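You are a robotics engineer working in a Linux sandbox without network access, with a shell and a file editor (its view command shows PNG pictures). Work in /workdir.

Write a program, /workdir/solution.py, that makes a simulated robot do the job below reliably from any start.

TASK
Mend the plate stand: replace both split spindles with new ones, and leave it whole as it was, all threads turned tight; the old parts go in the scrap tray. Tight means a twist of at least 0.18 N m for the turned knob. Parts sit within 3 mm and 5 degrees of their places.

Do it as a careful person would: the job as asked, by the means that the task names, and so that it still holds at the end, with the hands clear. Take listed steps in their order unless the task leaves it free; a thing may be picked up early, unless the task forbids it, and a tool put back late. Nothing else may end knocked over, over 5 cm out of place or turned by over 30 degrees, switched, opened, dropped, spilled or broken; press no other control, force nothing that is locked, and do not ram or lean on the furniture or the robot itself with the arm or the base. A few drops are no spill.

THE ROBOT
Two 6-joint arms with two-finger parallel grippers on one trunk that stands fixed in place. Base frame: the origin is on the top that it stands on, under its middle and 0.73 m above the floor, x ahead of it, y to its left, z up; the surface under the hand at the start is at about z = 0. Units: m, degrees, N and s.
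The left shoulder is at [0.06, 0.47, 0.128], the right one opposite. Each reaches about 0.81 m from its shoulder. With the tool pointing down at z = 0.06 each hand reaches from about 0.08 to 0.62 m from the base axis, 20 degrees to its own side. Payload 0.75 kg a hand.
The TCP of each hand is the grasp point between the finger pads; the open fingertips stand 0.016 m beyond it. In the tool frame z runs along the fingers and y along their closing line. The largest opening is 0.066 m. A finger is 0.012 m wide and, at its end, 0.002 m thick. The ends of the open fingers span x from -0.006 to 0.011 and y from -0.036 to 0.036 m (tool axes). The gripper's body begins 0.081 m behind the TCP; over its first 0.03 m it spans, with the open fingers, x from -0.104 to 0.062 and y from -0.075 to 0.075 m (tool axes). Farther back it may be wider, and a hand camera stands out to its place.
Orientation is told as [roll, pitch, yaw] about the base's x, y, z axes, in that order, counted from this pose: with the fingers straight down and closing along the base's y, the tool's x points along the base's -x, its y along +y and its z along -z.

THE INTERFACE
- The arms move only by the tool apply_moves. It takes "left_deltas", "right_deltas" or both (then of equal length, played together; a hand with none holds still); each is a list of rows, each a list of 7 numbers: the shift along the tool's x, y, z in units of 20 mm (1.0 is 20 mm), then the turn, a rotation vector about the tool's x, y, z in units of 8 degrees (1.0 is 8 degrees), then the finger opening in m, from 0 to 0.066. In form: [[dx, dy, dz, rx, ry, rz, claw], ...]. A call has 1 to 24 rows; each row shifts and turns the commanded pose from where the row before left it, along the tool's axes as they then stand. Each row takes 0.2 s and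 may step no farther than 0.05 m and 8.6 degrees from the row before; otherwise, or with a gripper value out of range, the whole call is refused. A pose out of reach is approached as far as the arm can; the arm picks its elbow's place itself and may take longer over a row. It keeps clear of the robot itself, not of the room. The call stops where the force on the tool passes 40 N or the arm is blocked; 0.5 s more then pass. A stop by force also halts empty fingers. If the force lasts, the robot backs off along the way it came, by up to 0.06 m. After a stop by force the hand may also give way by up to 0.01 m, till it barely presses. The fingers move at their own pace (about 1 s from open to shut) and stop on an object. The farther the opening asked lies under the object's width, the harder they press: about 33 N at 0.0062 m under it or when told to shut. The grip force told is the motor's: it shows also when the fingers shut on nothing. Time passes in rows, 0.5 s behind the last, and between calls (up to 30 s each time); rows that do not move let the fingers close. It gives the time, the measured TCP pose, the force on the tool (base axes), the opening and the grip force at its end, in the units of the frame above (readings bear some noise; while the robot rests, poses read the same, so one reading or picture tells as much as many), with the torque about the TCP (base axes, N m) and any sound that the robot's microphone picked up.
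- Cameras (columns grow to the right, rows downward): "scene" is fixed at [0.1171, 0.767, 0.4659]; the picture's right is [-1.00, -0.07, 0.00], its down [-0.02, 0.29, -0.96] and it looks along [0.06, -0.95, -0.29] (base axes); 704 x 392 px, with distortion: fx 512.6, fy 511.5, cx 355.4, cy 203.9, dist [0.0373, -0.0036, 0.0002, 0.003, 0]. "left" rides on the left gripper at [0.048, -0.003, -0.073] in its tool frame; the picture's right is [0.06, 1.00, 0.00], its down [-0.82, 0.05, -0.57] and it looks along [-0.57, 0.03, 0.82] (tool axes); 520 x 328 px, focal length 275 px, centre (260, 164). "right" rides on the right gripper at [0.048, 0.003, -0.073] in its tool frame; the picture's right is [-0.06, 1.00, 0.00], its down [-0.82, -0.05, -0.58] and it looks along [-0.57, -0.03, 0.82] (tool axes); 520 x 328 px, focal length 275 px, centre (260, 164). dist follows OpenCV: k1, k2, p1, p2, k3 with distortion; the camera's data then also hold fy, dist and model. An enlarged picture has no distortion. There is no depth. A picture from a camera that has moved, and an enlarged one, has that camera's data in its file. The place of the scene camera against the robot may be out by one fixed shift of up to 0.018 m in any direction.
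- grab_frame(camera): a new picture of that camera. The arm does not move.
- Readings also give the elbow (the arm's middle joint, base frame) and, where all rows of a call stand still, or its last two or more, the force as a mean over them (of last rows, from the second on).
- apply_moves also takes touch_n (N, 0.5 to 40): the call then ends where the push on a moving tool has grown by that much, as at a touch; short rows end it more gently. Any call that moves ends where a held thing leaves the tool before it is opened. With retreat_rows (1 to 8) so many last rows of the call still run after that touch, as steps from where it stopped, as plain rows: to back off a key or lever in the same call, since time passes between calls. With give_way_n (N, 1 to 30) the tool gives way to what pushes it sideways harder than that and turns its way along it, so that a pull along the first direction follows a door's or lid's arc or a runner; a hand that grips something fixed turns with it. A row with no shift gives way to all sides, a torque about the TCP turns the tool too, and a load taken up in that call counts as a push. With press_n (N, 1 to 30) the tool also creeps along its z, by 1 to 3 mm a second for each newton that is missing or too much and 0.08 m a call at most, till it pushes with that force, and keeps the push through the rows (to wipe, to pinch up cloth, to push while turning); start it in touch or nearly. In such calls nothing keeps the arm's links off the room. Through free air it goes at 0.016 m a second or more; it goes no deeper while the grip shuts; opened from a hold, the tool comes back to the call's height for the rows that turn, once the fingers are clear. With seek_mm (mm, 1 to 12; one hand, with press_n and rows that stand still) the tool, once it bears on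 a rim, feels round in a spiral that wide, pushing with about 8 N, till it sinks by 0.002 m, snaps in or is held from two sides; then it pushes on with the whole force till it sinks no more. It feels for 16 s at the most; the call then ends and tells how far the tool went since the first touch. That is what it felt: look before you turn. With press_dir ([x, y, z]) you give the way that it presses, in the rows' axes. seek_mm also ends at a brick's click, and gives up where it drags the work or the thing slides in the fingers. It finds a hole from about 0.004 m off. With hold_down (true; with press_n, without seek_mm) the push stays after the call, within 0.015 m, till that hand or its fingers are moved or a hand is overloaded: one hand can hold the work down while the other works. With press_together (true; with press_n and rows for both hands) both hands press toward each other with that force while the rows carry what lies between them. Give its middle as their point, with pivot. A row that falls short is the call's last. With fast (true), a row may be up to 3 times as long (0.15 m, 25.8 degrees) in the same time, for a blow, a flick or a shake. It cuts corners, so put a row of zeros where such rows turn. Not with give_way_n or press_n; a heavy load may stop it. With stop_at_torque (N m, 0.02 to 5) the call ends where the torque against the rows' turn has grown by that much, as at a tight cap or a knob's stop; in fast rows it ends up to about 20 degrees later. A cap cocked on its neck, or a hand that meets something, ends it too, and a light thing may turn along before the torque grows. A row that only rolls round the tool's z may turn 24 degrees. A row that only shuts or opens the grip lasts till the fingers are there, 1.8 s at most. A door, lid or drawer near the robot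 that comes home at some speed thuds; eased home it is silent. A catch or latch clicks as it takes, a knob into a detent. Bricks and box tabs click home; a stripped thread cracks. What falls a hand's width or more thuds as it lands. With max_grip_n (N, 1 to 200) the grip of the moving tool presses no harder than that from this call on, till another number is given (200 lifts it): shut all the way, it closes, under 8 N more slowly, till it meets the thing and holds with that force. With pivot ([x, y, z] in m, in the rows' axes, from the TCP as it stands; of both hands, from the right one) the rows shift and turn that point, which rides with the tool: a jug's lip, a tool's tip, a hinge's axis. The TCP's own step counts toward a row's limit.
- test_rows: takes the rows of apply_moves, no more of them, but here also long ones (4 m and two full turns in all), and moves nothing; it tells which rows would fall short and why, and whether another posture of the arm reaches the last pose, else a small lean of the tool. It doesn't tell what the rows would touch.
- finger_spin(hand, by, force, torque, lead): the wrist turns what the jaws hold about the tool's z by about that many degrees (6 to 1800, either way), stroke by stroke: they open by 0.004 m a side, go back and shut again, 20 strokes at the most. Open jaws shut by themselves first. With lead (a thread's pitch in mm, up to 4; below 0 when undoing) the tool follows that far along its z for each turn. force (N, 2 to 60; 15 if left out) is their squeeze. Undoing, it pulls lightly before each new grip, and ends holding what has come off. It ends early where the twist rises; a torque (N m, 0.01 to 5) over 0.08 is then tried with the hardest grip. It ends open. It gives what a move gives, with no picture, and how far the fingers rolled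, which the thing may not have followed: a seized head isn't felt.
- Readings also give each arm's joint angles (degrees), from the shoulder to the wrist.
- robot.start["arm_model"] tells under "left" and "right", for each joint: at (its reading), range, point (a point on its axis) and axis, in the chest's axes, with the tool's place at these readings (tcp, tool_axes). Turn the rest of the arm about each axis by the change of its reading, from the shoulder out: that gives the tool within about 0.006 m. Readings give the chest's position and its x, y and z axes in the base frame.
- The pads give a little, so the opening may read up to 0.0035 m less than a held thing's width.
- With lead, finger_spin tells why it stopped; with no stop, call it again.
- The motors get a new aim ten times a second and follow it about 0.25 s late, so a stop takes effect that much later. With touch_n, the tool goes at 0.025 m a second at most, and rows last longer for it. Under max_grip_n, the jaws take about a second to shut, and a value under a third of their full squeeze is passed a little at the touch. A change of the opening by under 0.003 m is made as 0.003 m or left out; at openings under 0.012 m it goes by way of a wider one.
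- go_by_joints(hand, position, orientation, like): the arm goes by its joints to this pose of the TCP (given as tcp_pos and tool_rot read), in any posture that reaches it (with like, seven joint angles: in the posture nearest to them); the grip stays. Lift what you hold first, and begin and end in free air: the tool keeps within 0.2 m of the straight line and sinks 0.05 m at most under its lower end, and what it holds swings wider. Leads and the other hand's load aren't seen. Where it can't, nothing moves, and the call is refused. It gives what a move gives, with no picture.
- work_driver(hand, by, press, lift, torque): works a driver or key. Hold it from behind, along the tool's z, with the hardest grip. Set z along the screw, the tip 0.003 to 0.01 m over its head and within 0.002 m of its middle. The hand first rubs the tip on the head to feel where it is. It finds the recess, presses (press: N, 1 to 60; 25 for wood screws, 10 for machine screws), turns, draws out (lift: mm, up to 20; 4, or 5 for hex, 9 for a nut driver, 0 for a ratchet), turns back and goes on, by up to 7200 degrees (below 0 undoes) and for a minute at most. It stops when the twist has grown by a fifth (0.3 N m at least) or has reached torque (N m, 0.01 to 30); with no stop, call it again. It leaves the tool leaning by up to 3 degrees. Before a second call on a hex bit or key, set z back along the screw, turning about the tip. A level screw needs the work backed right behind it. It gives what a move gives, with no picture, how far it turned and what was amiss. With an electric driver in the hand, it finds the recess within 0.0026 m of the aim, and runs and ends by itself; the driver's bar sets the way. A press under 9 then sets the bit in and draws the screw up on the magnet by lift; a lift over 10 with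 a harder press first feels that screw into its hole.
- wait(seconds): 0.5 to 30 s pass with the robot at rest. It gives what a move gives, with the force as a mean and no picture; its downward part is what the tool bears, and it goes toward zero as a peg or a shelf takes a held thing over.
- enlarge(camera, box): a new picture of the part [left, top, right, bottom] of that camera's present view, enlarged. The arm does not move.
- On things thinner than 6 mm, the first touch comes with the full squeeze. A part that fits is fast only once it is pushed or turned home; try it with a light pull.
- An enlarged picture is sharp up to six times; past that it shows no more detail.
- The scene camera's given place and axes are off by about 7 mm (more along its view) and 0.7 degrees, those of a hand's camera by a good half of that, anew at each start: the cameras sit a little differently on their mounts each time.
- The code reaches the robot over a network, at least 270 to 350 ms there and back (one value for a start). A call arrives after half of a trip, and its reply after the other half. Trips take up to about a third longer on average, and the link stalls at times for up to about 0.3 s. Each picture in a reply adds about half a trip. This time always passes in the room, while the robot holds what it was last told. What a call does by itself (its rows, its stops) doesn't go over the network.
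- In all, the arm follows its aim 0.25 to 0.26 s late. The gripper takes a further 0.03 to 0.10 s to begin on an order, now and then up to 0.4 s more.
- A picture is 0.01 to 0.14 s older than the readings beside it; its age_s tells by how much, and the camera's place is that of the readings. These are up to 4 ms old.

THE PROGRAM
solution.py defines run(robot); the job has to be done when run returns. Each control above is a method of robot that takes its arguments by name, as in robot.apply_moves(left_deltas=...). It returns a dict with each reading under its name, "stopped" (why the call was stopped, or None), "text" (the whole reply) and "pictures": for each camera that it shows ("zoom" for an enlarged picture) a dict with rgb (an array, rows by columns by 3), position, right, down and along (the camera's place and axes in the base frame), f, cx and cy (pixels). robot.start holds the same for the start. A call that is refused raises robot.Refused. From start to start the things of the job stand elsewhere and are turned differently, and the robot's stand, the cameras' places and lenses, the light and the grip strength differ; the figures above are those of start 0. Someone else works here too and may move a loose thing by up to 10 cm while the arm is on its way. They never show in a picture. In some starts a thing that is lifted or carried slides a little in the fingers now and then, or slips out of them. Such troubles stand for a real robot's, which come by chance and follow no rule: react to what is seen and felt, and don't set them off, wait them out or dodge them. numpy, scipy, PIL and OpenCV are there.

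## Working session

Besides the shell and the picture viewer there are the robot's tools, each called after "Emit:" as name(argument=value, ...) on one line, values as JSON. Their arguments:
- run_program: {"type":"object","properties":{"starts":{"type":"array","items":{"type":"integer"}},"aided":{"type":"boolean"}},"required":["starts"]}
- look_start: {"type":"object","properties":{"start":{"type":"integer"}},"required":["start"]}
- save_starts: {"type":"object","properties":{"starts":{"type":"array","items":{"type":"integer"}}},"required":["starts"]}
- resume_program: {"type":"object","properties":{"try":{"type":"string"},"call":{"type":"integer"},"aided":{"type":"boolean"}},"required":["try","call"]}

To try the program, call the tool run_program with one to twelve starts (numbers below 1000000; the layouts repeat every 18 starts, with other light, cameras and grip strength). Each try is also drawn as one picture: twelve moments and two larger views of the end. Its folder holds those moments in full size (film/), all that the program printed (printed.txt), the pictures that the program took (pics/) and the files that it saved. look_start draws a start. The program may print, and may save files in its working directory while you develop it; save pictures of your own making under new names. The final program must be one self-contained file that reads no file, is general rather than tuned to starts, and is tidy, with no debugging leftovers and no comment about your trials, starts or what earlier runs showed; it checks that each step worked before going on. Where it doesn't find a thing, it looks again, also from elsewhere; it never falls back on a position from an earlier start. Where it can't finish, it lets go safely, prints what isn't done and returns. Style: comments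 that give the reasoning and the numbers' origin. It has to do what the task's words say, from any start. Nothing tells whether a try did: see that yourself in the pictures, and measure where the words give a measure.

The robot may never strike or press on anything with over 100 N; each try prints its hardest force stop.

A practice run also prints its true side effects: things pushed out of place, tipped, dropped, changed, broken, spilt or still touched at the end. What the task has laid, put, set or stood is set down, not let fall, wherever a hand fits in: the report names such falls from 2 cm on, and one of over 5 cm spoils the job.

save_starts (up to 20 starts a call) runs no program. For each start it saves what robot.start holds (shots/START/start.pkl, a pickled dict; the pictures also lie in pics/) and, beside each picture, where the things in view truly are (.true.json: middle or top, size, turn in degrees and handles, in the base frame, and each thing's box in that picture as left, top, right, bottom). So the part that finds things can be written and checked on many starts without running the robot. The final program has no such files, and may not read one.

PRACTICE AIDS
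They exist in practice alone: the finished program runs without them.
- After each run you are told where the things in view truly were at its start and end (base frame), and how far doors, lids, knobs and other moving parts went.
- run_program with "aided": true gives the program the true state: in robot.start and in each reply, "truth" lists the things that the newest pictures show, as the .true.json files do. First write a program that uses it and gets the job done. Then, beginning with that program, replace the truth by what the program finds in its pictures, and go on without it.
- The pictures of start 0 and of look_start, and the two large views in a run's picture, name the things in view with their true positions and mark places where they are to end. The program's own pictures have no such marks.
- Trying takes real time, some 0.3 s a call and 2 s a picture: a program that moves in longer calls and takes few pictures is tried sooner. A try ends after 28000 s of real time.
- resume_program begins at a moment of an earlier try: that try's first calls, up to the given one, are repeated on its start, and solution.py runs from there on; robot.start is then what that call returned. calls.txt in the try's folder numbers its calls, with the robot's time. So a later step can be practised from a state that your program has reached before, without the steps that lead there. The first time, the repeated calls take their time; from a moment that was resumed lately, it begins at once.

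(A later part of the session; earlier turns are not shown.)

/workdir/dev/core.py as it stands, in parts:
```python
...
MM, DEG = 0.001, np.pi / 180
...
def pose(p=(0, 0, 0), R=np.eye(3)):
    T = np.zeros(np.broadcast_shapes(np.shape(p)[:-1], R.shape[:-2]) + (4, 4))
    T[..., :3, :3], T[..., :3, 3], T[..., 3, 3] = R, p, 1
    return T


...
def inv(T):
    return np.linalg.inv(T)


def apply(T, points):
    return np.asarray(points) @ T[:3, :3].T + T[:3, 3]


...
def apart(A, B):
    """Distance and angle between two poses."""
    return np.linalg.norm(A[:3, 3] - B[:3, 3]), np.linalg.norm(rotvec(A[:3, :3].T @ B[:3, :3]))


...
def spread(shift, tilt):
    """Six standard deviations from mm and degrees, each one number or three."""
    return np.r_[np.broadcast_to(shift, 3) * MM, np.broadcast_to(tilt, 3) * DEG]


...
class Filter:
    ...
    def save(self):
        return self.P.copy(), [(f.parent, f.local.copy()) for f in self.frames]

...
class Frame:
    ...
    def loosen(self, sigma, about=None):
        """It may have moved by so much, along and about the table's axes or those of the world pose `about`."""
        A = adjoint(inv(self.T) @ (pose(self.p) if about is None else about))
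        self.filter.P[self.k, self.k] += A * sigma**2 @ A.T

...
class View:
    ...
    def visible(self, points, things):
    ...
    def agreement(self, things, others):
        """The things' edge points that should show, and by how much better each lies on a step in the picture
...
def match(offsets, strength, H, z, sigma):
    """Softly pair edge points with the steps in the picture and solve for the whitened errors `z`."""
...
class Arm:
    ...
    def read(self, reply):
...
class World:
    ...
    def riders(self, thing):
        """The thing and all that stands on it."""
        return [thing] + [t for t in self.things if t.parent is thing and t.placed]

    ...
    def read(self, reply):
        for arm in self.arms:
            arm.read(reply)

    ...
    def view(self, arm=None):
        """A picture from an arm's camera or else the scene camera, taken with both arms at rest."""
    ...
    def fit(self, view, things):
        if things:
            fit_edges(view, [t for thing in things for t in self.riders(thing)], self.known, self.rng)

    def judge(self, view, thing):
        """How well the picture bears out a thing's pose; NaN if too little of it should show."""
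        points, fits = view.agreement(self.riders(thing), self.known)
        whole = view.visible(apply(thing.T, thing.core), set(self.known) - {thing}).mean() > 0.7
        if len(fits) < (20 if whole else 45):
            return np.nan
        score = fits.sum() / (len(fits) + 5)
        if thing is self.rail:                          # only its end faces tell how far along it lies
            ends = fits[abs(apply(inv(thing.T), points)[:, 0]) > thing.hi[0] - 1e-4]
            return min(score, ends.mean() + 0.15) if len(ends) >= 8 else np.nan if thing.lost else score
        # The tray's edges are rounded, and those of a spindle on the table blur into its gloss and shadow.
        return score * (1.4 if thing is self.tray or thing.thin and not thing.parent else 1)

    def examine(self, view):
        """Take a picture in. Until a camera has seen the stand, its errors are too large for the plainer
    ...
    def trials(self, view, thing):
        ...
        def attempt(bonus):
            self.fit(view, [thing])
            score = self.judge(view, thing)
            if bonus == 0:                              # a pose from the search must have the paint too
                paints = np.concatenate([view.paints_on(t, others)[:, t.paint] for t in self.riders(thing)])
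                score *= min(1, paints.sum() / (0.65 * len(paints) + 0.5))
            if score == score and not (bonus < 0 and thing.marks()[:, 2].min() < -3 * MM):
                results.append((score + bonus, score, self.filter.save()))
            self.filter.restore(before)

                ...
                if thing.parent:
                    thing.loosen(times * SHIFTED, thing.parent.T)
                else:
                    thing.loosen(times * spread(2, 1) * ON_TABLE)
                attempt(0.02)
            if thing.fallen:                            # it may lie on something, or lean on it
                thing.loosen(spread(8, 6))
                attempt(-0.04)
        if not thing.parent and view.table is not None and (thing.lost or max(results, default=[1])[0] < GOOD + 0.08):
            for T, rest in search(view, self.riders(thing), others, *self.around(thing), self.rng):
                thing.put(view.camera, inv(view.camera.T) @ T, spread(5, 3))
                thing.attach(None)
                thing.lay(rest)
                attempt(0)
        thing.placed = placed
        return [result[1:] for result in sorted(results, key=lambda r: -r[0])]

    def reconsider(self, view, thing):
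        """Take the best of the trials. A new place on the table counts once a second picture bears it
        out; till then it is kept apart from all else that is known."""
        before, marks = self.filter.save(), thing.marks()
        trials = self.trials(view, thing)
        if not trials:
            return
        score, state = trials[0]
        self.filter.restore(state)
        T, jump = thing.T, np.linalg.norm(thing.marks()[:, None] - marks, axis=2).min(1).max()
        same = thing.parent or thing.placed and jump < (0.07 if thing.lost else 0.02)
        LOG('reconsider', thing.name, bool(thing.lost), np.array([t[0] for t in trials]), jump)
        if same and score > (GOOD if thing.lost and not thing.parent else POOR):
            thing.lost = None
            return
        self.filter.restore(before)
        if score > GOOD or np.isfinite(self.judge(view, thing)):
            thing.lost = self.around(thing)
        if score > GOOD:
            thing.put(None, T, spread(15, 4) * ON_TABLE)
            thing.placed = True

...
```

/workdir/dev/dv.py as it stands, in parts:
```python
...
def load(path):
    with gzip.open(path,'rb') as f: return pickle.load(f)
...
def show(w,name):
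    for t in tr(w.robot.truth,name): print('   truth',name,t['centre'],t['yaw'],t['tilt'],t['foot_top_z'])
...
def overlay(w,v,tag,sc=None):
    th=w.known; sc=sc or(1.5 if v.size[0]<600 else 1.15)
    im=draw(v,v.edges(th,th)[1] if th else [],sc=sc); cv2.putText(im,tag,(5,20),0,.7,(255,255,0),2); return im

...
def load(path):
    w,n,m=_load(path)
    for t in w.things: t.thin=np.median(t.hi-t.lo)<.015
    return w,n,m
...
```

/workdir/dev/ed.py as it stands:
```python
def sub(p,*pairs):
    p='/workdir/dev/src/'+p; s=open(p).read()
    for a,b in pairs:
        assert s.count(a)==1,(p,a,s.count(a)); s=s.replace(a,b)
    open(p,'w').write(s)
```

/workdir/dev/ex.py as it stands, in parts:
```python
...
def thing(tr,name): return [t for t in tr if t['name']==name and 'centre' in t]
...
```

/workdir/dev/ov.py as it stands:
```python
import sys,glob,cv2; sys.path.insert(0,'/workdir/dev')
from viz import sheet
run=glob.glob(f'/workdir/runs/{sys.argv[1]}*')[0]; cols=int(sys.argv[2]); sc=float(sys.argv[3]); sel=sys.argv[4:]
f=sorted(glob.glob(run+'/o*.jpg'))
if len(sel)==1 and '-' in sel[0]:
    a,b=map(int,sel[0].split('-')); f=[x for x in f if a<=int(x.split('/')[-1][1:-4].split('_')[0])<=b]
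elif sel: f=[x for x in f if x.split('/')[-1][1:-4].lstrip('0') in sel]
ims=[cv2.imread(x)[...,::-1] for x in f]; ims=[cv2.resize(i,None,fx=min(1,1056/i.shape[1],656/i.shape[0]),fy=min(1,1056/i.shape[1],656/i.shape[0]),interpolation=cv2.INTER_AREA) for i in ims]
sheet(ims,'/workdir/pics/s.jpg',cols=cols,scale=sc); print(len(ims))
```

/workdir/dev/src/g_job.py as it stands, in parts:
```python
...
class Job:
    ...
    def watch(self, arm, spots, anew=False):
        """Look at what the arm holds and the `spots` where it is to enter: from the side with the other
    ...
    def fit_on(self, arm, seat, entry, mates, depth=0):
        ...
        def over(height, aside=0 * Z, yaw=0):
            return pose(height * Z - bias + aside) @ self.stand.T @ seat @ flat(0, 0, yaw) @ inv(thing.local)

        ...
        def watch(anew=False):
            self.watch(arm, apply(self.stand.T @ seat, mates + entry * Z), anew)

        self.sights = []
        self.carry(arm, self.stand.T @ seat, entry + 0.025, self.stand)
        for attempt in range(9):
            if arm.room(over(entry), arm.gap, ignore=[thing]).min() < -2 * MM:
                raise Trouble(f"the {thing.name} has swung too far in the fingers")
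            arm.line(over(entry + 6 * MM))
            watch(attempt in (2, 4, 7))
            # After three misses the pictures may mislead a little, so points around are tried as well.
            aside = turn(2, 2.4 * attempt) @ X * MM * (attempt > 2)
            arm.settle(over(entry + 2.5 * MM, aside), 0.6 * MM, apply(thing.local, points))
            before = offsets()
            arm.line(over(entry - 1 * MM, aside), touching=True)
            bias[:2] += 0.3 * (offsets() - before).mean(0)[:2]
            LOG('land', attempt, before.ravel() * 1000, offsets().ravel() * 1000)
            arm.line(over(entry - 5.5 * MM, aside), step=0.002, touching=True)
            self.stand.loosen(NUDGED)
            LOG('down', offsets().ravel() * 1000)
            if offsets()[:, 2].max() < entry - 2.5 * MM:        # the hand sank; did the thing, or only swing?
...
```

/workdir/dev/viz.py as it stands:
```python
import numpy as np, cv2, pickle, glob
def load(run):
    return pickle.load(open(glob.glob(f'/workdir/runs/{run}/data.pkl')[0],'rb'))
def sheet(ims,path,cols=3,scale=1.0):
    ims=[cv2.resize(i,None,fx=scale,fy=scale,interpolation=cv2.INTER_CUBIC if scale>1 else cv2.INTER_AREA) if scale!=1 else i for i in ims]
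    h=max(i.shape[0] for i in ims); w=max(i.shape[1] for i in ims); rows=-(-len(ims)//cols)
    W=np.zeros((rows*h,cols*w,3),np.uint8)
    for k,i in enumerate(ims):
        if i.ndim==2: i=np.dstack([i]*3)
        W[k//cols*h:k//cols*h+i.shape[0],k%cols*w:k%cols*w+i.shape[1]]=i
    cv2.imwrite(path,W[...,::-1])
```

View /workdir/pics/s.jpg

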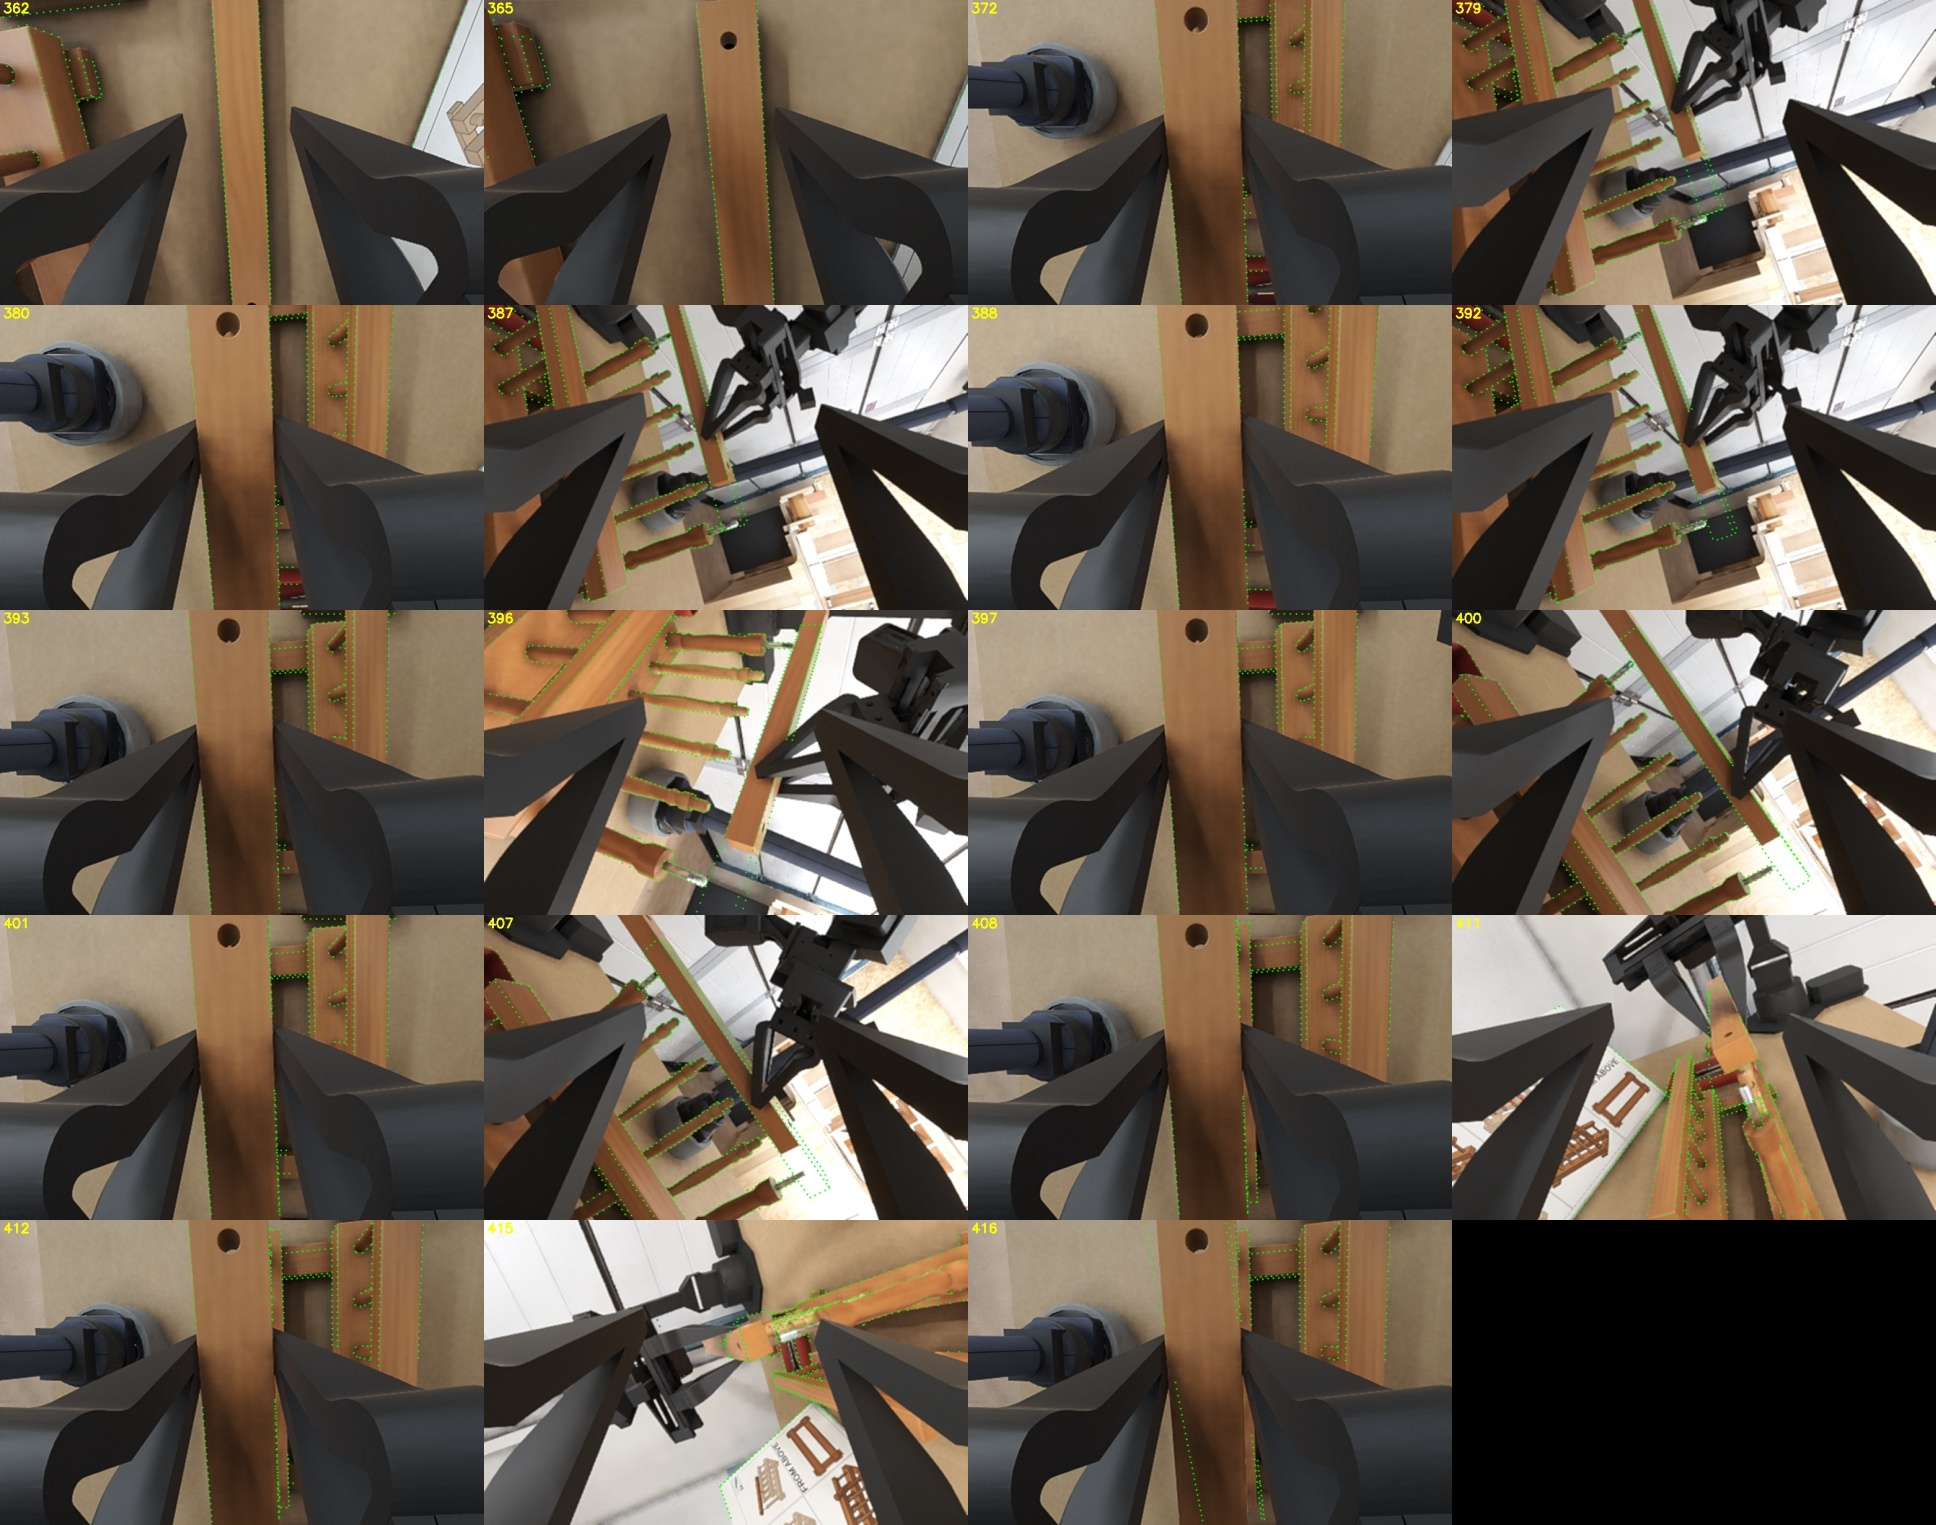

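```bash
cd /workdir; python3 - <<'E'
import glob,re,numpy as np
np.set_printoptions(precision=2,linewidth=200)
by={}
for f in sorted(glob.glob('runs/05[0-7]*/log.txt')+glob.glob('runs/04[5-9]*/log.txt')):
    step=''
    for l in open(f):
        if ' STEP ' in l: step=l.split(' STEP ')[1].strip()
        m=re.match(r'#\d+ side (\S+)',l)
        if m: by.setdefault(re.sub('first|second','',step),[]).append((float(m[1]),f.split('/')[1]))
for k,v in by.items():
    s=np.array([x[0] for x in v]); print(k,len(s),'nan',np.isnan(s).sum(),np.nanquantile(s,[0,.02,.05,.1,.25,.5,.9]))
v=by['put the top rail back']; print([x for x in v if not x[0]>.6 and '822' not in x[1]])
E
grep -h "reconsider top rail" runs/05[0-7]*/log.txt runs/04[5-9]*/log.txt | grep False | awk '{print $NF}' | sort -n | uniq -c | tr '\n' ';'
```

```text
put the  new spindle in 286 nan 1 [-0.04  0.4   0.42  0.46  0.52  0.63  0.72]
put the top rail back 267 nan 0 [0.04 0.29 0.51 0.62 0.7  0.74 0.81]
screw the  knob on tight 164 nan 3 [0.38 0.41 0.44 0.48 0.53 0.57 0.67]
[(0.514, '049_start608'), (0.514, '049_start610'), (0.536, '049_start610'), (0.518, '050_start606'), (0.482, '050_start608'), (0.543, '050_start608'), (0.562, '057_start813'), (0.564, '057_start824')]
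     12 0.0;      4 0.001;      2 0.002;      2 0.003;      2 0.005;      2 0.007;      1 0.008;      2 0.01;      1 0.013;      1 0.016;      1 0.017;      2 0.019;      1 0.02;      1 0.026;      1 0.03;      1 0.039;      1 0.054;      1 0.069;      1 0.146;
```

```bash
cd /workdir; python3 dev/ov.py 057_start813 3 0.7 462-490
```

```text
5
```

View /workdir/pics/s.jpg

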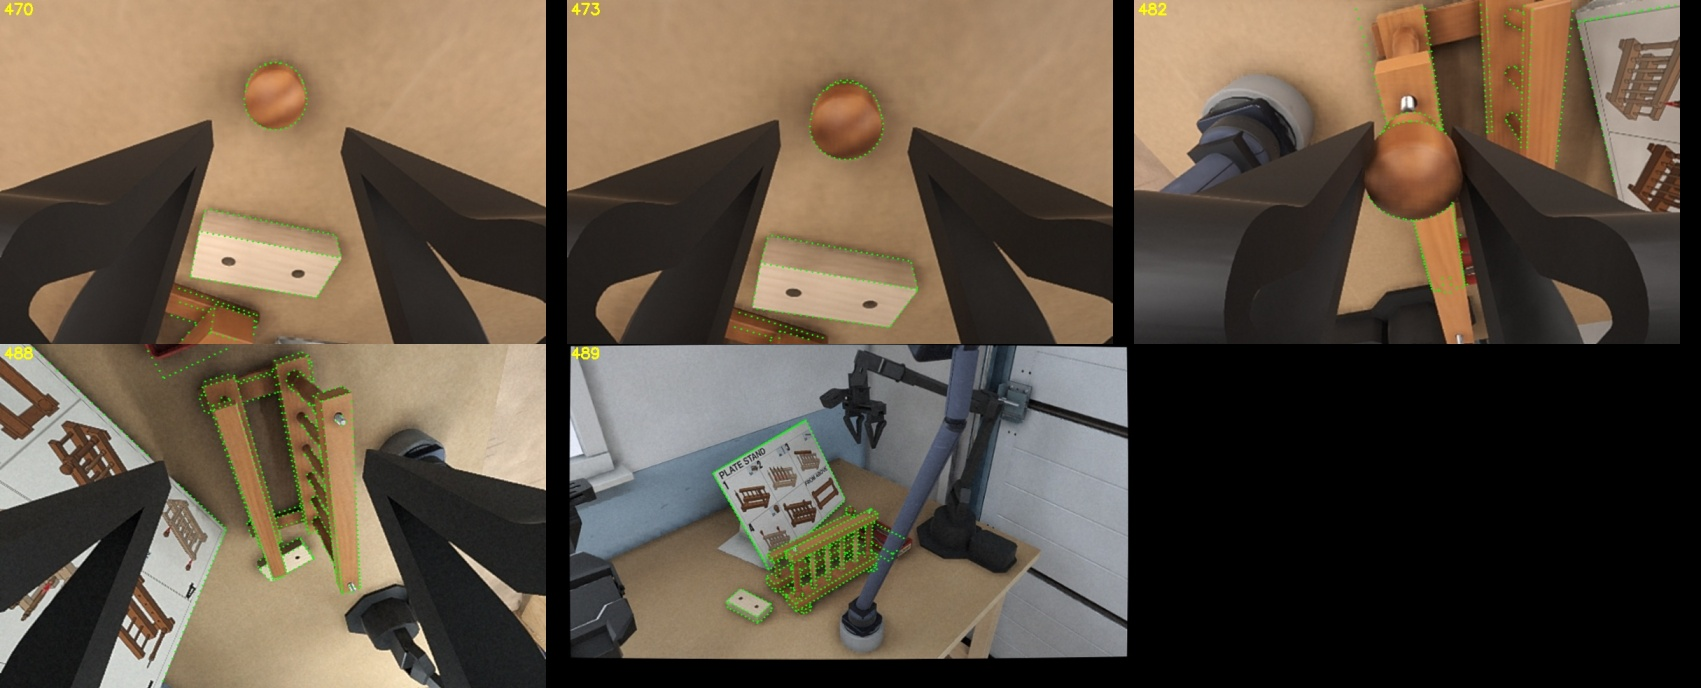

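```bash
cd /workdir/dev; export OPENBLAS_NUM_THREADS=1; cat > t82.py <<'E'
from dv import *
import sys
builtins.LOG=lambda *a:None
out=[]
for run in sys.argv[1:]:
    for f in sorted(glob.glob(f'/workdir/runs/{run}/v*.gz'))[12:]:
        w,n,m=load(f); v=m['view']; st=w.stand
        if st.lost: continue
        w.fit(v,[t for t in w.loose if t.placed and not t.lost])
        pts,fits=v.agreement(w.riders(st),w.known); shown=v.visible(apply(st.T,st.core),set(w.known)-{st}).mean()
        if len(fits)>=45: out.append((shown,len(fits),fits.sum()/(len(fits)+5),n))
o=np.array(out); np.save('/tmp/t82_%s.npy'%sys.argv[1],o)
E
(timeout 500 python3 t82.py 057_start813 057_start822 057_start700 057_start819 & timeout 500 python3 t82.py 057_start815 057_start820 057_start824 057_start704; wait); python3 - <<'E'
import numpy as np,glob
np.set_printoptions(precision=2,suppress=True,linewidth=200)
o=np.vstack([np.load(f) for f in glob.glob('/tmp/t82_*.npy')])
for a,b in zip([45,80,120,160,200,300,500],[80,120,160,200,300,500,9999]):
    k=(o[:,1]>=a)&(o[:,1]<b); print(a,b,k.sum(),np.quantile(o[k,2],[0,.05,.2,.5]),'shown',np.quantile(o[k,0],[0,.5,1]))
print(o[o[:,2]<.33])
E
```

```text
45 80 30 [0.08 0.15 0.34 0.55] shown [0.   0.02 0.08]
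80 120 24 [0.1  0.15 0.37 0.47] shown [0.   0.05 0.12]
120 160 27 [0.23 0.29 0.42 0.54] shown [0.   0.06 0.22]
160 200 55 [0.45 0.5  0.55 0.61] shown [0.   0.13 0.29]
200 300 136 [0.26 0.45 0.52 0.59] shown [0.   0.14 0.37]
300 500 348 [0.37 0.5  0.55 0.59] shown [0.02 0.17 0.89]
500 9999 269 [0.06 0.46 0.51 0.57] shown [0.1  0.43 0.98]
[[  0.09  86.     0.32 222.  ]
 [  0.09  89.     0.13 470.  ]
 [  0.03 142.     0.33 324.  ]
 [  0.   126.     0.28 327.  ]
 [  0.02  74.     0.21 365.  ]
 [  0.56 541.     0.06 462.  ]
 [  0.01  48.     0.08 477.  ]
 [  0.17 206.     0.26 603.  ]
 [  0.13 151.     0.23 606.  ]
 [  0.12  94.     0.1  745.  ]
 [  0.02  50.     0.13 464.  ]
 [  0.    68.     0.21 437.  ]
 [  0.05  70.     0.18 580.  ]
 [  0.08  94.     0.28 586.  ]
 [  0.08  60.     0.26 624.  ]]
```

```bash
cd /workdir/dev; sed -n '/^def fit_edges/,/^def search/p' src/d_vision.py; sed -n 1,40p src/b_filter.py
```

```text
def fit_edges(view, things, others, rng):
    """Refine the filter until the things' edges lie on the picture's."""
    filter_ = view.camera.filter
    S = filter_.root()
    z = align(view, things, others, S, rng)
    filter_.correct(S @ z)
    for sigma in (3.5, 2.2, 1.4, 0.9, 0.9):
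        points, u, n, owner = view.edges(things, others)
        if len(u) < 8:
            return
        offsets, strength, _ = view.steps_across(u, n, int(2.2 * sigma + 2))
        J, camera = view.sensitivity(points, n), view.camera.jacobian()
        H = np.zeros((len(u), len(z)))
        for number, thing in enumerate(things):
            H[owner == number] = J[owner == number] @ ((thing.jacobian() - camera) @ S)
        dz, information, _ = match(offsets, strength**2 / (strength**2 + 0.025**2), H, z, sigma)
        z += dz
        filter_.correct(S @ dz)
    filter_.P = S @ np.linalg.solve(information, S.T)
    view.T = view.camera.T


def search(view, group, others, centre, reach, swing, rng):


# -------------------------------------------------------------- estimation
# The readings are millimetres and degrees off, and the tenons need better than a millimetre.
# So one Kalman filter holds the errors of both arms and all cameras together with the poses
# of all things, and every picture refines all of them. Its z = 0 is the table top.

class Filter:
    SIZE = 160

    def __init__(self):
        self.P = np.zeros((self.SIZE, self.SIZE))
        self.frames, self.used = [], 0

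    def claim(self, frame, sigma):
        k = slice(self.used, self.used + len(sigma))
        self.used = k.stop
        self.P[k, k] = np.diag(sigma**2)
        self.frames.append(frame)
        return k

    def root(self):
        """S with S S' = P: errors are S z with z of unit spread."""
        value, vector = np.linalg.eigh(self.P)
        keep = value > 1e-14
        return vector[:, keep] * np.sqrt(value[keep])

    def correct(self, dx):
        for frame in self.frames:
            frame.correct(dx[frame.k])

    def save(self):
        return self.P.copy(), [(f.parent, f.local.copy()) for f in self.frames]

    def restore(self, saved):
        self.P = saved[0].copy()
        for frame, (parent, local) in zip(self.frames, saved[1]):
            frame.parent, frame.local = parent, local.copy()
```

```bash
cd /workdir/dev; export OPENBLAS_NUM_THREADS=1; cp core.py core_057.py; PYTHONPATH=. python3 - <<'E'
from ed import sub
sub('f_world.py',
('''    def judge(self, view, thing):
        """How well the picture bears out a thing's pose; NaN if too little of it should show."""
        points, fits = view.agreement(self.riders(thing), self.known)
        whole = view.visible(apply(thing.T, thing.core), set(self.known) - {thing}).mean() > 0.7
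        if len(fits) < (20 if whole else 45):
            return np.nan
        score = fits.sum() / (len(fits) + 5)
        if thing is self.rail:                          # only its end faces tell how far along it lies
            ends = fits[abs(apply(inv(thing.T), points)[:, 0]) > thing.hi[0] - 1e-4]
            return min(score, ends.mean() + 0.15) if len(ends) >= 8 else np.nan if thing.lost else score
''','''    def judge(self, view, thing, guessed=False):
        """How well the picture bears out a thing's pose; NaN if too little of it should show.
        One shady corner of the stand has 150 edge points, and says little."""
        points, fits = view.agreement(self.riders(thing), self.known)
        whole = view.visible(apply(thing.T, thing.core), set(self.known) - {thing}).mean() > 0.7
        if len(fits) < (160 if thing is self.stand else 20 if whole else 45):
            return np.nan
        score = fits.sum() / (len(fits) + 5)
        if thing is self.rail:                          # its long edges match easily; only its ends fix it lengthwise
            ends = fits[abs(apply(inv(thing.T), points)[:, 0]) > thing.hi[0] - 1e-4]
            if len(ends) < 8:
                return np.nan if guessed or thing.lost else 0.8 * score
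            return 0.8 * min(score, ends.mean() + 0.15)
'''),
('''            score = self.judge(view, thing)
            if bonus == 0:                              # a pose from the search must have the paint too
''','''            score = self.judge(view, thing, guessed=bonus == 0)
            if bonus == 0:                              # a pose from a search must have the paint too
'''),
('''        if not thing.parent and view.table is not None and (thing.lost''','''        if thing is self.rail and thing.parent and view.table is not None:     # it may be held off its middle
            for shift in np.arange(-98, 99, 14) * MM:
                thing.local = thing.local @ pose(shift * X)
                thing.loosen(spread((6, 0, 0), 0), thing.T)
                attempt(0)
        if not thing.parent and view.table is not None and (thing.lost'''),
('''        same = thing.parent or thing.placed and jump < (0.07 if thing.lost else 0.02)
''','''        # A rail that has moved a little sideways may have moved far lengthwise, unseen.
        same = thing.parent or thing.placed and jump < (0.07 if thing.lost else 0.004 if thing is self.rail else 0.02)
'''),
)
E
python3 build.py; cat > t83.py <<'E'
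from dv import *
import sys
run=sys.argv[1]
ims=[]
for n in map(int,sys.argv[2:]):
    w,_,m=load(f'/workdir/runs/{run}/v{n:04d}.gz'); v=m['view']; t0=time.time(); old=w.rail.local.copy()
    print('---',n,'table',v.table is not None); w.examine(v); print('rail',w.judge(v,w.rail),bool(w.rail.lost),(inv(old)@w.rail.local)[:3,3]*1000,'stand',bool(w.stand.lost),'%.1fs'%(time.time()-t0))
    ims.append(overlay(w,v,str(n),1.2))
sheet(ims,'/workdir/pics/s.jpg',3,.8)
E
python3 t83.py 057_start822 365 379 387 392 396 400 407 411 415
```

```text
--- 365 table True
#0 reconsider top rail False [ 0.69  0.69 -0.  ] 0.008
rail nan True [-0.01  5.41  0.  ] stand False 0.5s
--- 379 table True
#0 reconsider top rail False [0.47 0.47 0.47 0.35 0.36 0.35 0.36 0.35 0.35 0.35 0.21 0.2  0.18 0.17 0.15 0.13 0.12 0.09] 0.078
rail 0.4711010159917769 False [78.39  0.18  0.04] stand False 2.8s
--- 387 table True
#0 reconsider top rail False [0.51 0.35 0.34 0.33 0.27 0.23 0.23 0.22 0.22 0.13 0.19 0.18 0.15 0.14 0.11 0.09 0.07 0.06] 0.036
rail 0.5146834843286068 False [34.65 -0.09  2.57] stand False 3.0s
--- 392 table True
#0 reconsider top rail False [0.44 0.44 0.34 0.29 0.29 0.27 0.18 0.23 0.2  0.2  0.17 0.15 0.15 0.14 0.14 0.12 0.12 0.1 ] 0.035
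rail 0.43606580278149726 False [34.85  0.05  0.05] stand False 3.1s
--- 396 table True
#0 reconsider top rail True [0.6  0.6  0.6  0.47 0.46 0.2  0.17 0.14 0.16 0.14 0.14 0.16 0.15 0.13 0.12 0.12 0.11 0.07] 0.046
rail 0.5993125222712425 False [45.86 -0.21  0.16] stand False 2.7s
--- 400 table True
#0 reconsider top rail True [0.59 0.39 0.31 0.29 0.29 0.27 0.27 0.22 0.24 0.21 0.18 0.18 0.14 0.13 0.08 0.04] 0.047
rail 0.5855569510523545 False [46.5   1.86 -0.26] stand False 2.2s
--- 407 table True
#0 reconsider top rail False [0.61 0.61 0.13 0.2  0.16 0.18 0.16 0.13 0.12 0.09 0.1  0.08 0.08 0.07 0.04 0.02 0.01] 0.047
rail 0.60876522527853 False [46.48 -1.2   0.37] stand False 2.6s
--- 411 table True
#0 reconsider top rail True [0.25 0.25 0.26 0.26 0.26 0.25 0.24 0.22 0.23 0.22 0.21 0.2  0.19 0.14 0.06 0.02] 0.008
rail 0.2493586464116004 False [-3.5   0.06 -0.14] stand False 1.8s
--- 415 table True
#0 reconsider top rail False [0.32 0.26 0.2  0.17 0.16 0.16 0.14 0.14 0.14 0.13 0.12 0.1  0.1  0.1  0.09 0.09 0.07 0.  ] 0.026
rail 0.3193347105287265 False [ 2.04  4.02 -8.19] stand False 1.7s
```

View /workdir/pics/s.jpg

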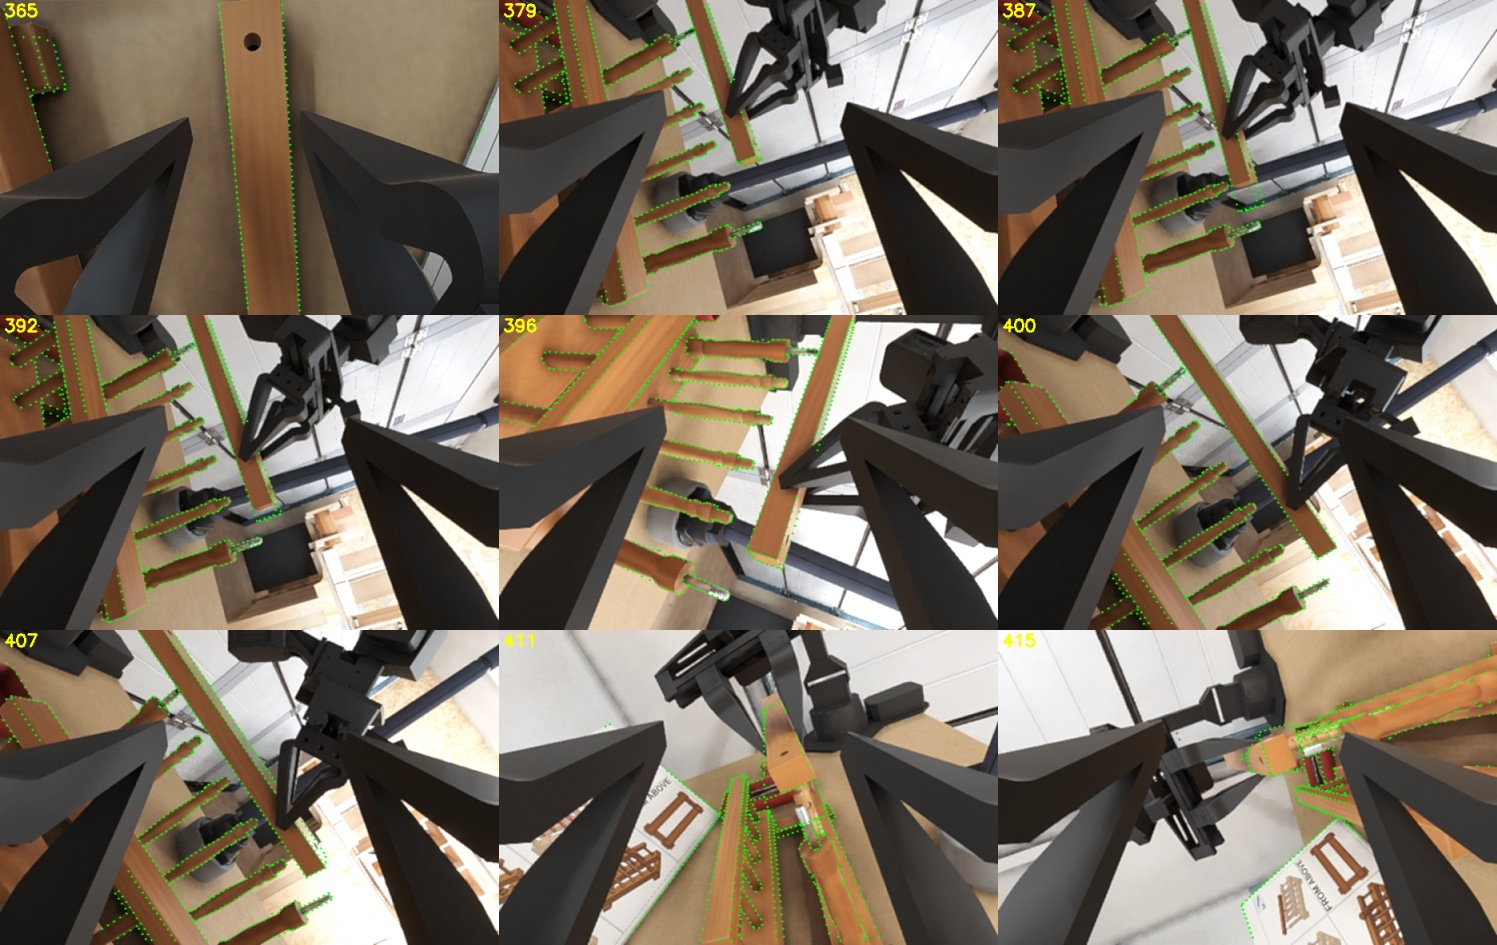

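```bash
cd /workdir/dev; export OPENBLAS_NUM_THREADS=1; PYTHONPATH=. python3 - <<'E'
from ed import sub
sub('g_job.py',
('''            watch(attempt in (2, 4, 7))
''','''            watch(attempt in (2, 4, 7))
            if apart(arm.T, over(entry + 6 * MM))[0] > 0.015:   # it lies quite otherwise than was thought: look again
                continue
'''))
E
python3 build.py; grep -h "reconsider top rail True" ../runs/05[0-7]*/log.txt ../runs/04[5-9]*/log.txt | cut -c1-90 | tail -60
```

```text
#376 reconsider top rail True [0.65 0.21] 0.037
#377 reconsider top rail True [0.69 0.69 0.69 0.74 0.68 0.31 0.24] 0.002
#397 reconsider top rail True [0.81 0.25 0.17] 0.035
#398 reconsider top rail True [0.6  0.59 0.59 0.59 0.59] 0.0
#307 reconsider top rail True [0.75 0.74 0.74 0.74 0.32 0.13] 0.0
#387 reconsider top rail True [0.2  0.12 0.11] 0.174
#388 reconsider top rail True [0.43 0.16 0.16] 0.174
#394 reconsider top rail True [0.17 0.15 0.15 0.07 0.03 0.03] 0.003
#401 reconsider top rail True [0.46 0.46 0.45 0.45 0.26 0.14] 0.001
#254 reconsider top rail True [ 0.54  0.54  0.54  0.29  0.19 -0.1 ] 0.002
#403 reconsider top rail True [0.51 0.51 0.51 0.51 0.26 0.14] 0.002
#422 reconsider top rail True [0.59 0.3  0.18] 0.145
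#423 reconsider top rail True [0.56 0.54 0.56 0.53 0.56 0.29 0.19] 0.002
#378 reconsider top rail True [0.53 0.41] 0.106
#379 reconsider top rail True [0.62 0.62 0.62 0.49 0.13 0.1 ] 0.008
#393 reconsider top rail True [0.51 0.5  0.5  0.48 0.11] 0.013
#413 reconsider top rail True [0.68 0.57 0.56 0.55 0.33 0.13] 0.049
#396 reconsider top rail True [0.18 0.17 0.17] 0.009
#400 reconsider top rail True [0.28 0.23 0.22] 0.004
#411 reconsider top rail True [0.31 0.31 0.28] 0.008
#427 reconsider top rail True [0.41 0.13 0.11] 0.033
#444 reconsider top rail True [0.45 0.36 0.33] 0.019
#215 reconsider top rail True [0.29 0.28 0.22] 0.2
#216 reconsider top rail True [0.35 0.29 0.23] 0.199
#223 reconsider top rail True [0.44 0.38 0.35] 0.2
#228 reconsider top rail True [0.23 0.23 0.22 0.19 0.15 0.14] 0.015
#233 reconsider top rail True [0.21 0.21 0.2  0.21 0.18 0.17] 0.007
#238 reconsider top rail True [0.45 0.45 0.44 0.45 0.4  0.36] 0.013
#315 reconsider top rail True [0.25 0.24 0.19] 0.151
#316 reconsider top rail True [0.33 0.32] 0.087
#328 reconsider top rail True [0.24 0.24 0.23] 0.156
#329 reconsider top rail True [0.3  0.01] 0.084
#332 reconsider top rail True [0.23 0.22 0.2 ] 0.167
#336 reconsider top rail True [0.25 0.23 0.19] 0.165
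#337 reconsider top rail True [0.07] 0.18
#346 reconsider top rail True [0.41 0.4  0.39 0.34 0.31 0.17] 0.004
#449 reconsider top rail True [0.56 0.21] 0.06
#450 reconsider top rail True [0.24 0.09] 0.003
#456 reconsider top rail True [0.83 0.83 0.83 0.83 0.82 0.21 0.13] 0.018
#393 reconsider top rail True [0.77 0.31 0.12] 0.103
#394 reconsider top rail True [0.64 0.63 0.63 0.64 0.41] 0.001
#222 reconsider top rail True [0.5  0.28 0.2 ] 0.163
#223 reconsider top rail True [0.52 0.22] 0.004
#356 reconsider top rail True [0.74 0.22 0.14] 0.041
#357 reconsider top rail True [0.7  0.67 0.66 0.35 0.09 0.07] 0.001
```

```bash
cd /workdir/dev; export OPENBLAS_NUM_THREADS=1; cat > t84.py <<'E'
"""each saved view through the present examine: where does the outcome differ from the run's?"""
from dv import *
import sys
builtins.LOG=lambda *a:None
for run in sys.argv[1:]:
    fs=sorted(glob.glob(f'/workdir/runs/{run}/v*.gz')); log=open(f'/workdir/runs/{run}/log.txt').read()
    for f,g in zip(fs,fs[1:]):
        w,n,m=load(f); v=m['view']
        held=w.rail.parent is not None and w.rail.parent is not w.stand
        if not(held or f'#{n} reconsider' in log or w.stand.lost or v.camera not in w.anchored or (w.rail.parent is None and n%2)): continue
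        w2,n2,_=load(g); old=w.rail.local.copy(); w.examine(v); d=[]
        for a,b in zip(w.things,w2.things):
            if bool(a.lost)!=bool(b.lost) and a is not w.leaflet: d.append(f'{a.name} lost now {bool(a.lost)}')
        if len(w.anchored)!=len(w2.anchored): d.append(f'anchored {len(w.anchored)} was {len(w2.anchored)}')
        if held and apart(old,w.rail.local)[0]>.004: d.append(f'rail shift {apart(old,w.rail.local)[0]*1000:.0f}')
        if d: print(run,n,d,flush=True)
E
(timeout 570 python3 t84.py 057_start813 057_start700 057_start819 057_start817 057_start811 057_start825 > /tmp/a.txt 2>&1 & timeout 570 python3 t84.py 057_start815 057_start820 057_start824 057_start704 057_start701 > /tmp/b.txt 2>&1; wait); cat /tmp/a.txt /tmp/b.txt
```

```text
057_start813 470 ['plate stand lost now False']
057_start819 464 ['plate stand lost now False']
057_start817 409 ['top rail lost now False']
057_start817 631 ['knob lost now False']
057_start817 662 ['plate stand lost now False']
057_start811 587 ['plate stand lost now False']
057_start820 394 ['top rail lost now True']
```

```bash
cd /workdir/dev; ls; wc -l src/*; grep -n "0\.8\b" src/*.py
```

```text
__pycache__
aided.py
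build.py
core.py
core_057.py
dv.py
dv_old.py
ed.py
ex.py
final.py
harness_050.py
harness_057.py
held.py
lands.py
layouts.json
live.py
models.py
ov.py
peek.py
plain.py
ps.py
replay.py
shipped_055.py
sim.py
src
src_v1
src_v2
src_v3
src_v4
t1.py
t10.py
t11.py
t12.py
t13.py
t14.py
t15.py
t16.py
t17.py
t18.py
t19.py
t2.py
t20.py
t21.py
t22.py
t23.py
t24.py
t25.py
t26.py
t27.py
t28.py
t29.py
t3.py
t30.py
t31.py
t32.py
t33.py
t34.py
t35.py
t36.py
t37.py
t38.py
t39.py
t4.py
t40.py
t41.py
t42.py
t43.py
t5.py
t50.py
t51.py
t52.py
t53.py
t54.py
t55.py
t56.py
t57.py
t58.py
t6.py
t60.py
t61.py
t62.py
t7.py
t70.py
t71.py
t72.py
t73.py
t74.py
t75.py
t76.py
t77.py
t78.py
t79.py
t8.py
t80.py
t81.py
t82.py
t83.py
t84.py
t9.py
track.py
vis.py
viz.py
     7 src/_head.txt
   164 src/a_geometry.py
   123 src/b_filter.py
   164 src/c_shapes.py
   332 src/d_vision.py
   300 src/e_arm.py
   357 src/f_world.py
   677 src/g_job.py
  2124 total
src/a_geometry.py:162:    for last, mass, at in ((1, 0.8, points[2] / 2), (2, 0.6, (points[2] + points[3]) / 2), (5, 0.9, hand)):
src/d_vision.py:99:        than 4 pixels beside one. The mean is 0.4 to 0.8 for a right pose, mostly under 0.25 for a wrong one."""
src/d_vision.py:189:            along = np.linspace(*{0: (0.3, 0.97, 20), 2: (0.2, 0.8, 8), 3: (0.03, 0.95, 24)}[k])
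src/d_vision.py:230:    keep = size > 0.8                                   # the errors that move the edges by about a pixel
src/d_vision.py:278:    mass = (paints[:, WOOD if thing.paint in (PAPER, PALE) else thing.paint] > 0.8) * shown + 1e-9
src/d_vision.py:282:    paints = cv2.GaussianBlur(cv2.dilate(paints, np.ones((2, 2))) if thing.thin else paints, (0, 0), 0.8)
src/e_arm.py:113:        links = [elbow * t for t in (0.6, 0.8, 1)] + [elbow + (wrist - elbow) * t for t in (0.2, 0.4, 0.6, 0.8)]
src/f_world.py:149:                return np.nan if guessed or thing.lost else 0.8 * score
src/f_world.py:150:            return 0.8 * min(score, ends.mean() + 0.15)
src/g_job.py:238:                    score = 2.5 * near.mean() + far.mean() + 0.8 * abs(sight @ arm.T[:3, 1])
src/g_job.py:385:            goals = np.array([between(self.stand.T, self.home, share) for share in (1, 0.8, 0.6)])
src/g_job.py:547:                LOG('cover', shown.mean(), (red < 0.35 * np.quantile(red, 0.8)).mean() * 73)
src/g_job.py:548:                return (red < 0.35 * np.quantile(red, 0.8)).mean() * 73 * MM
```

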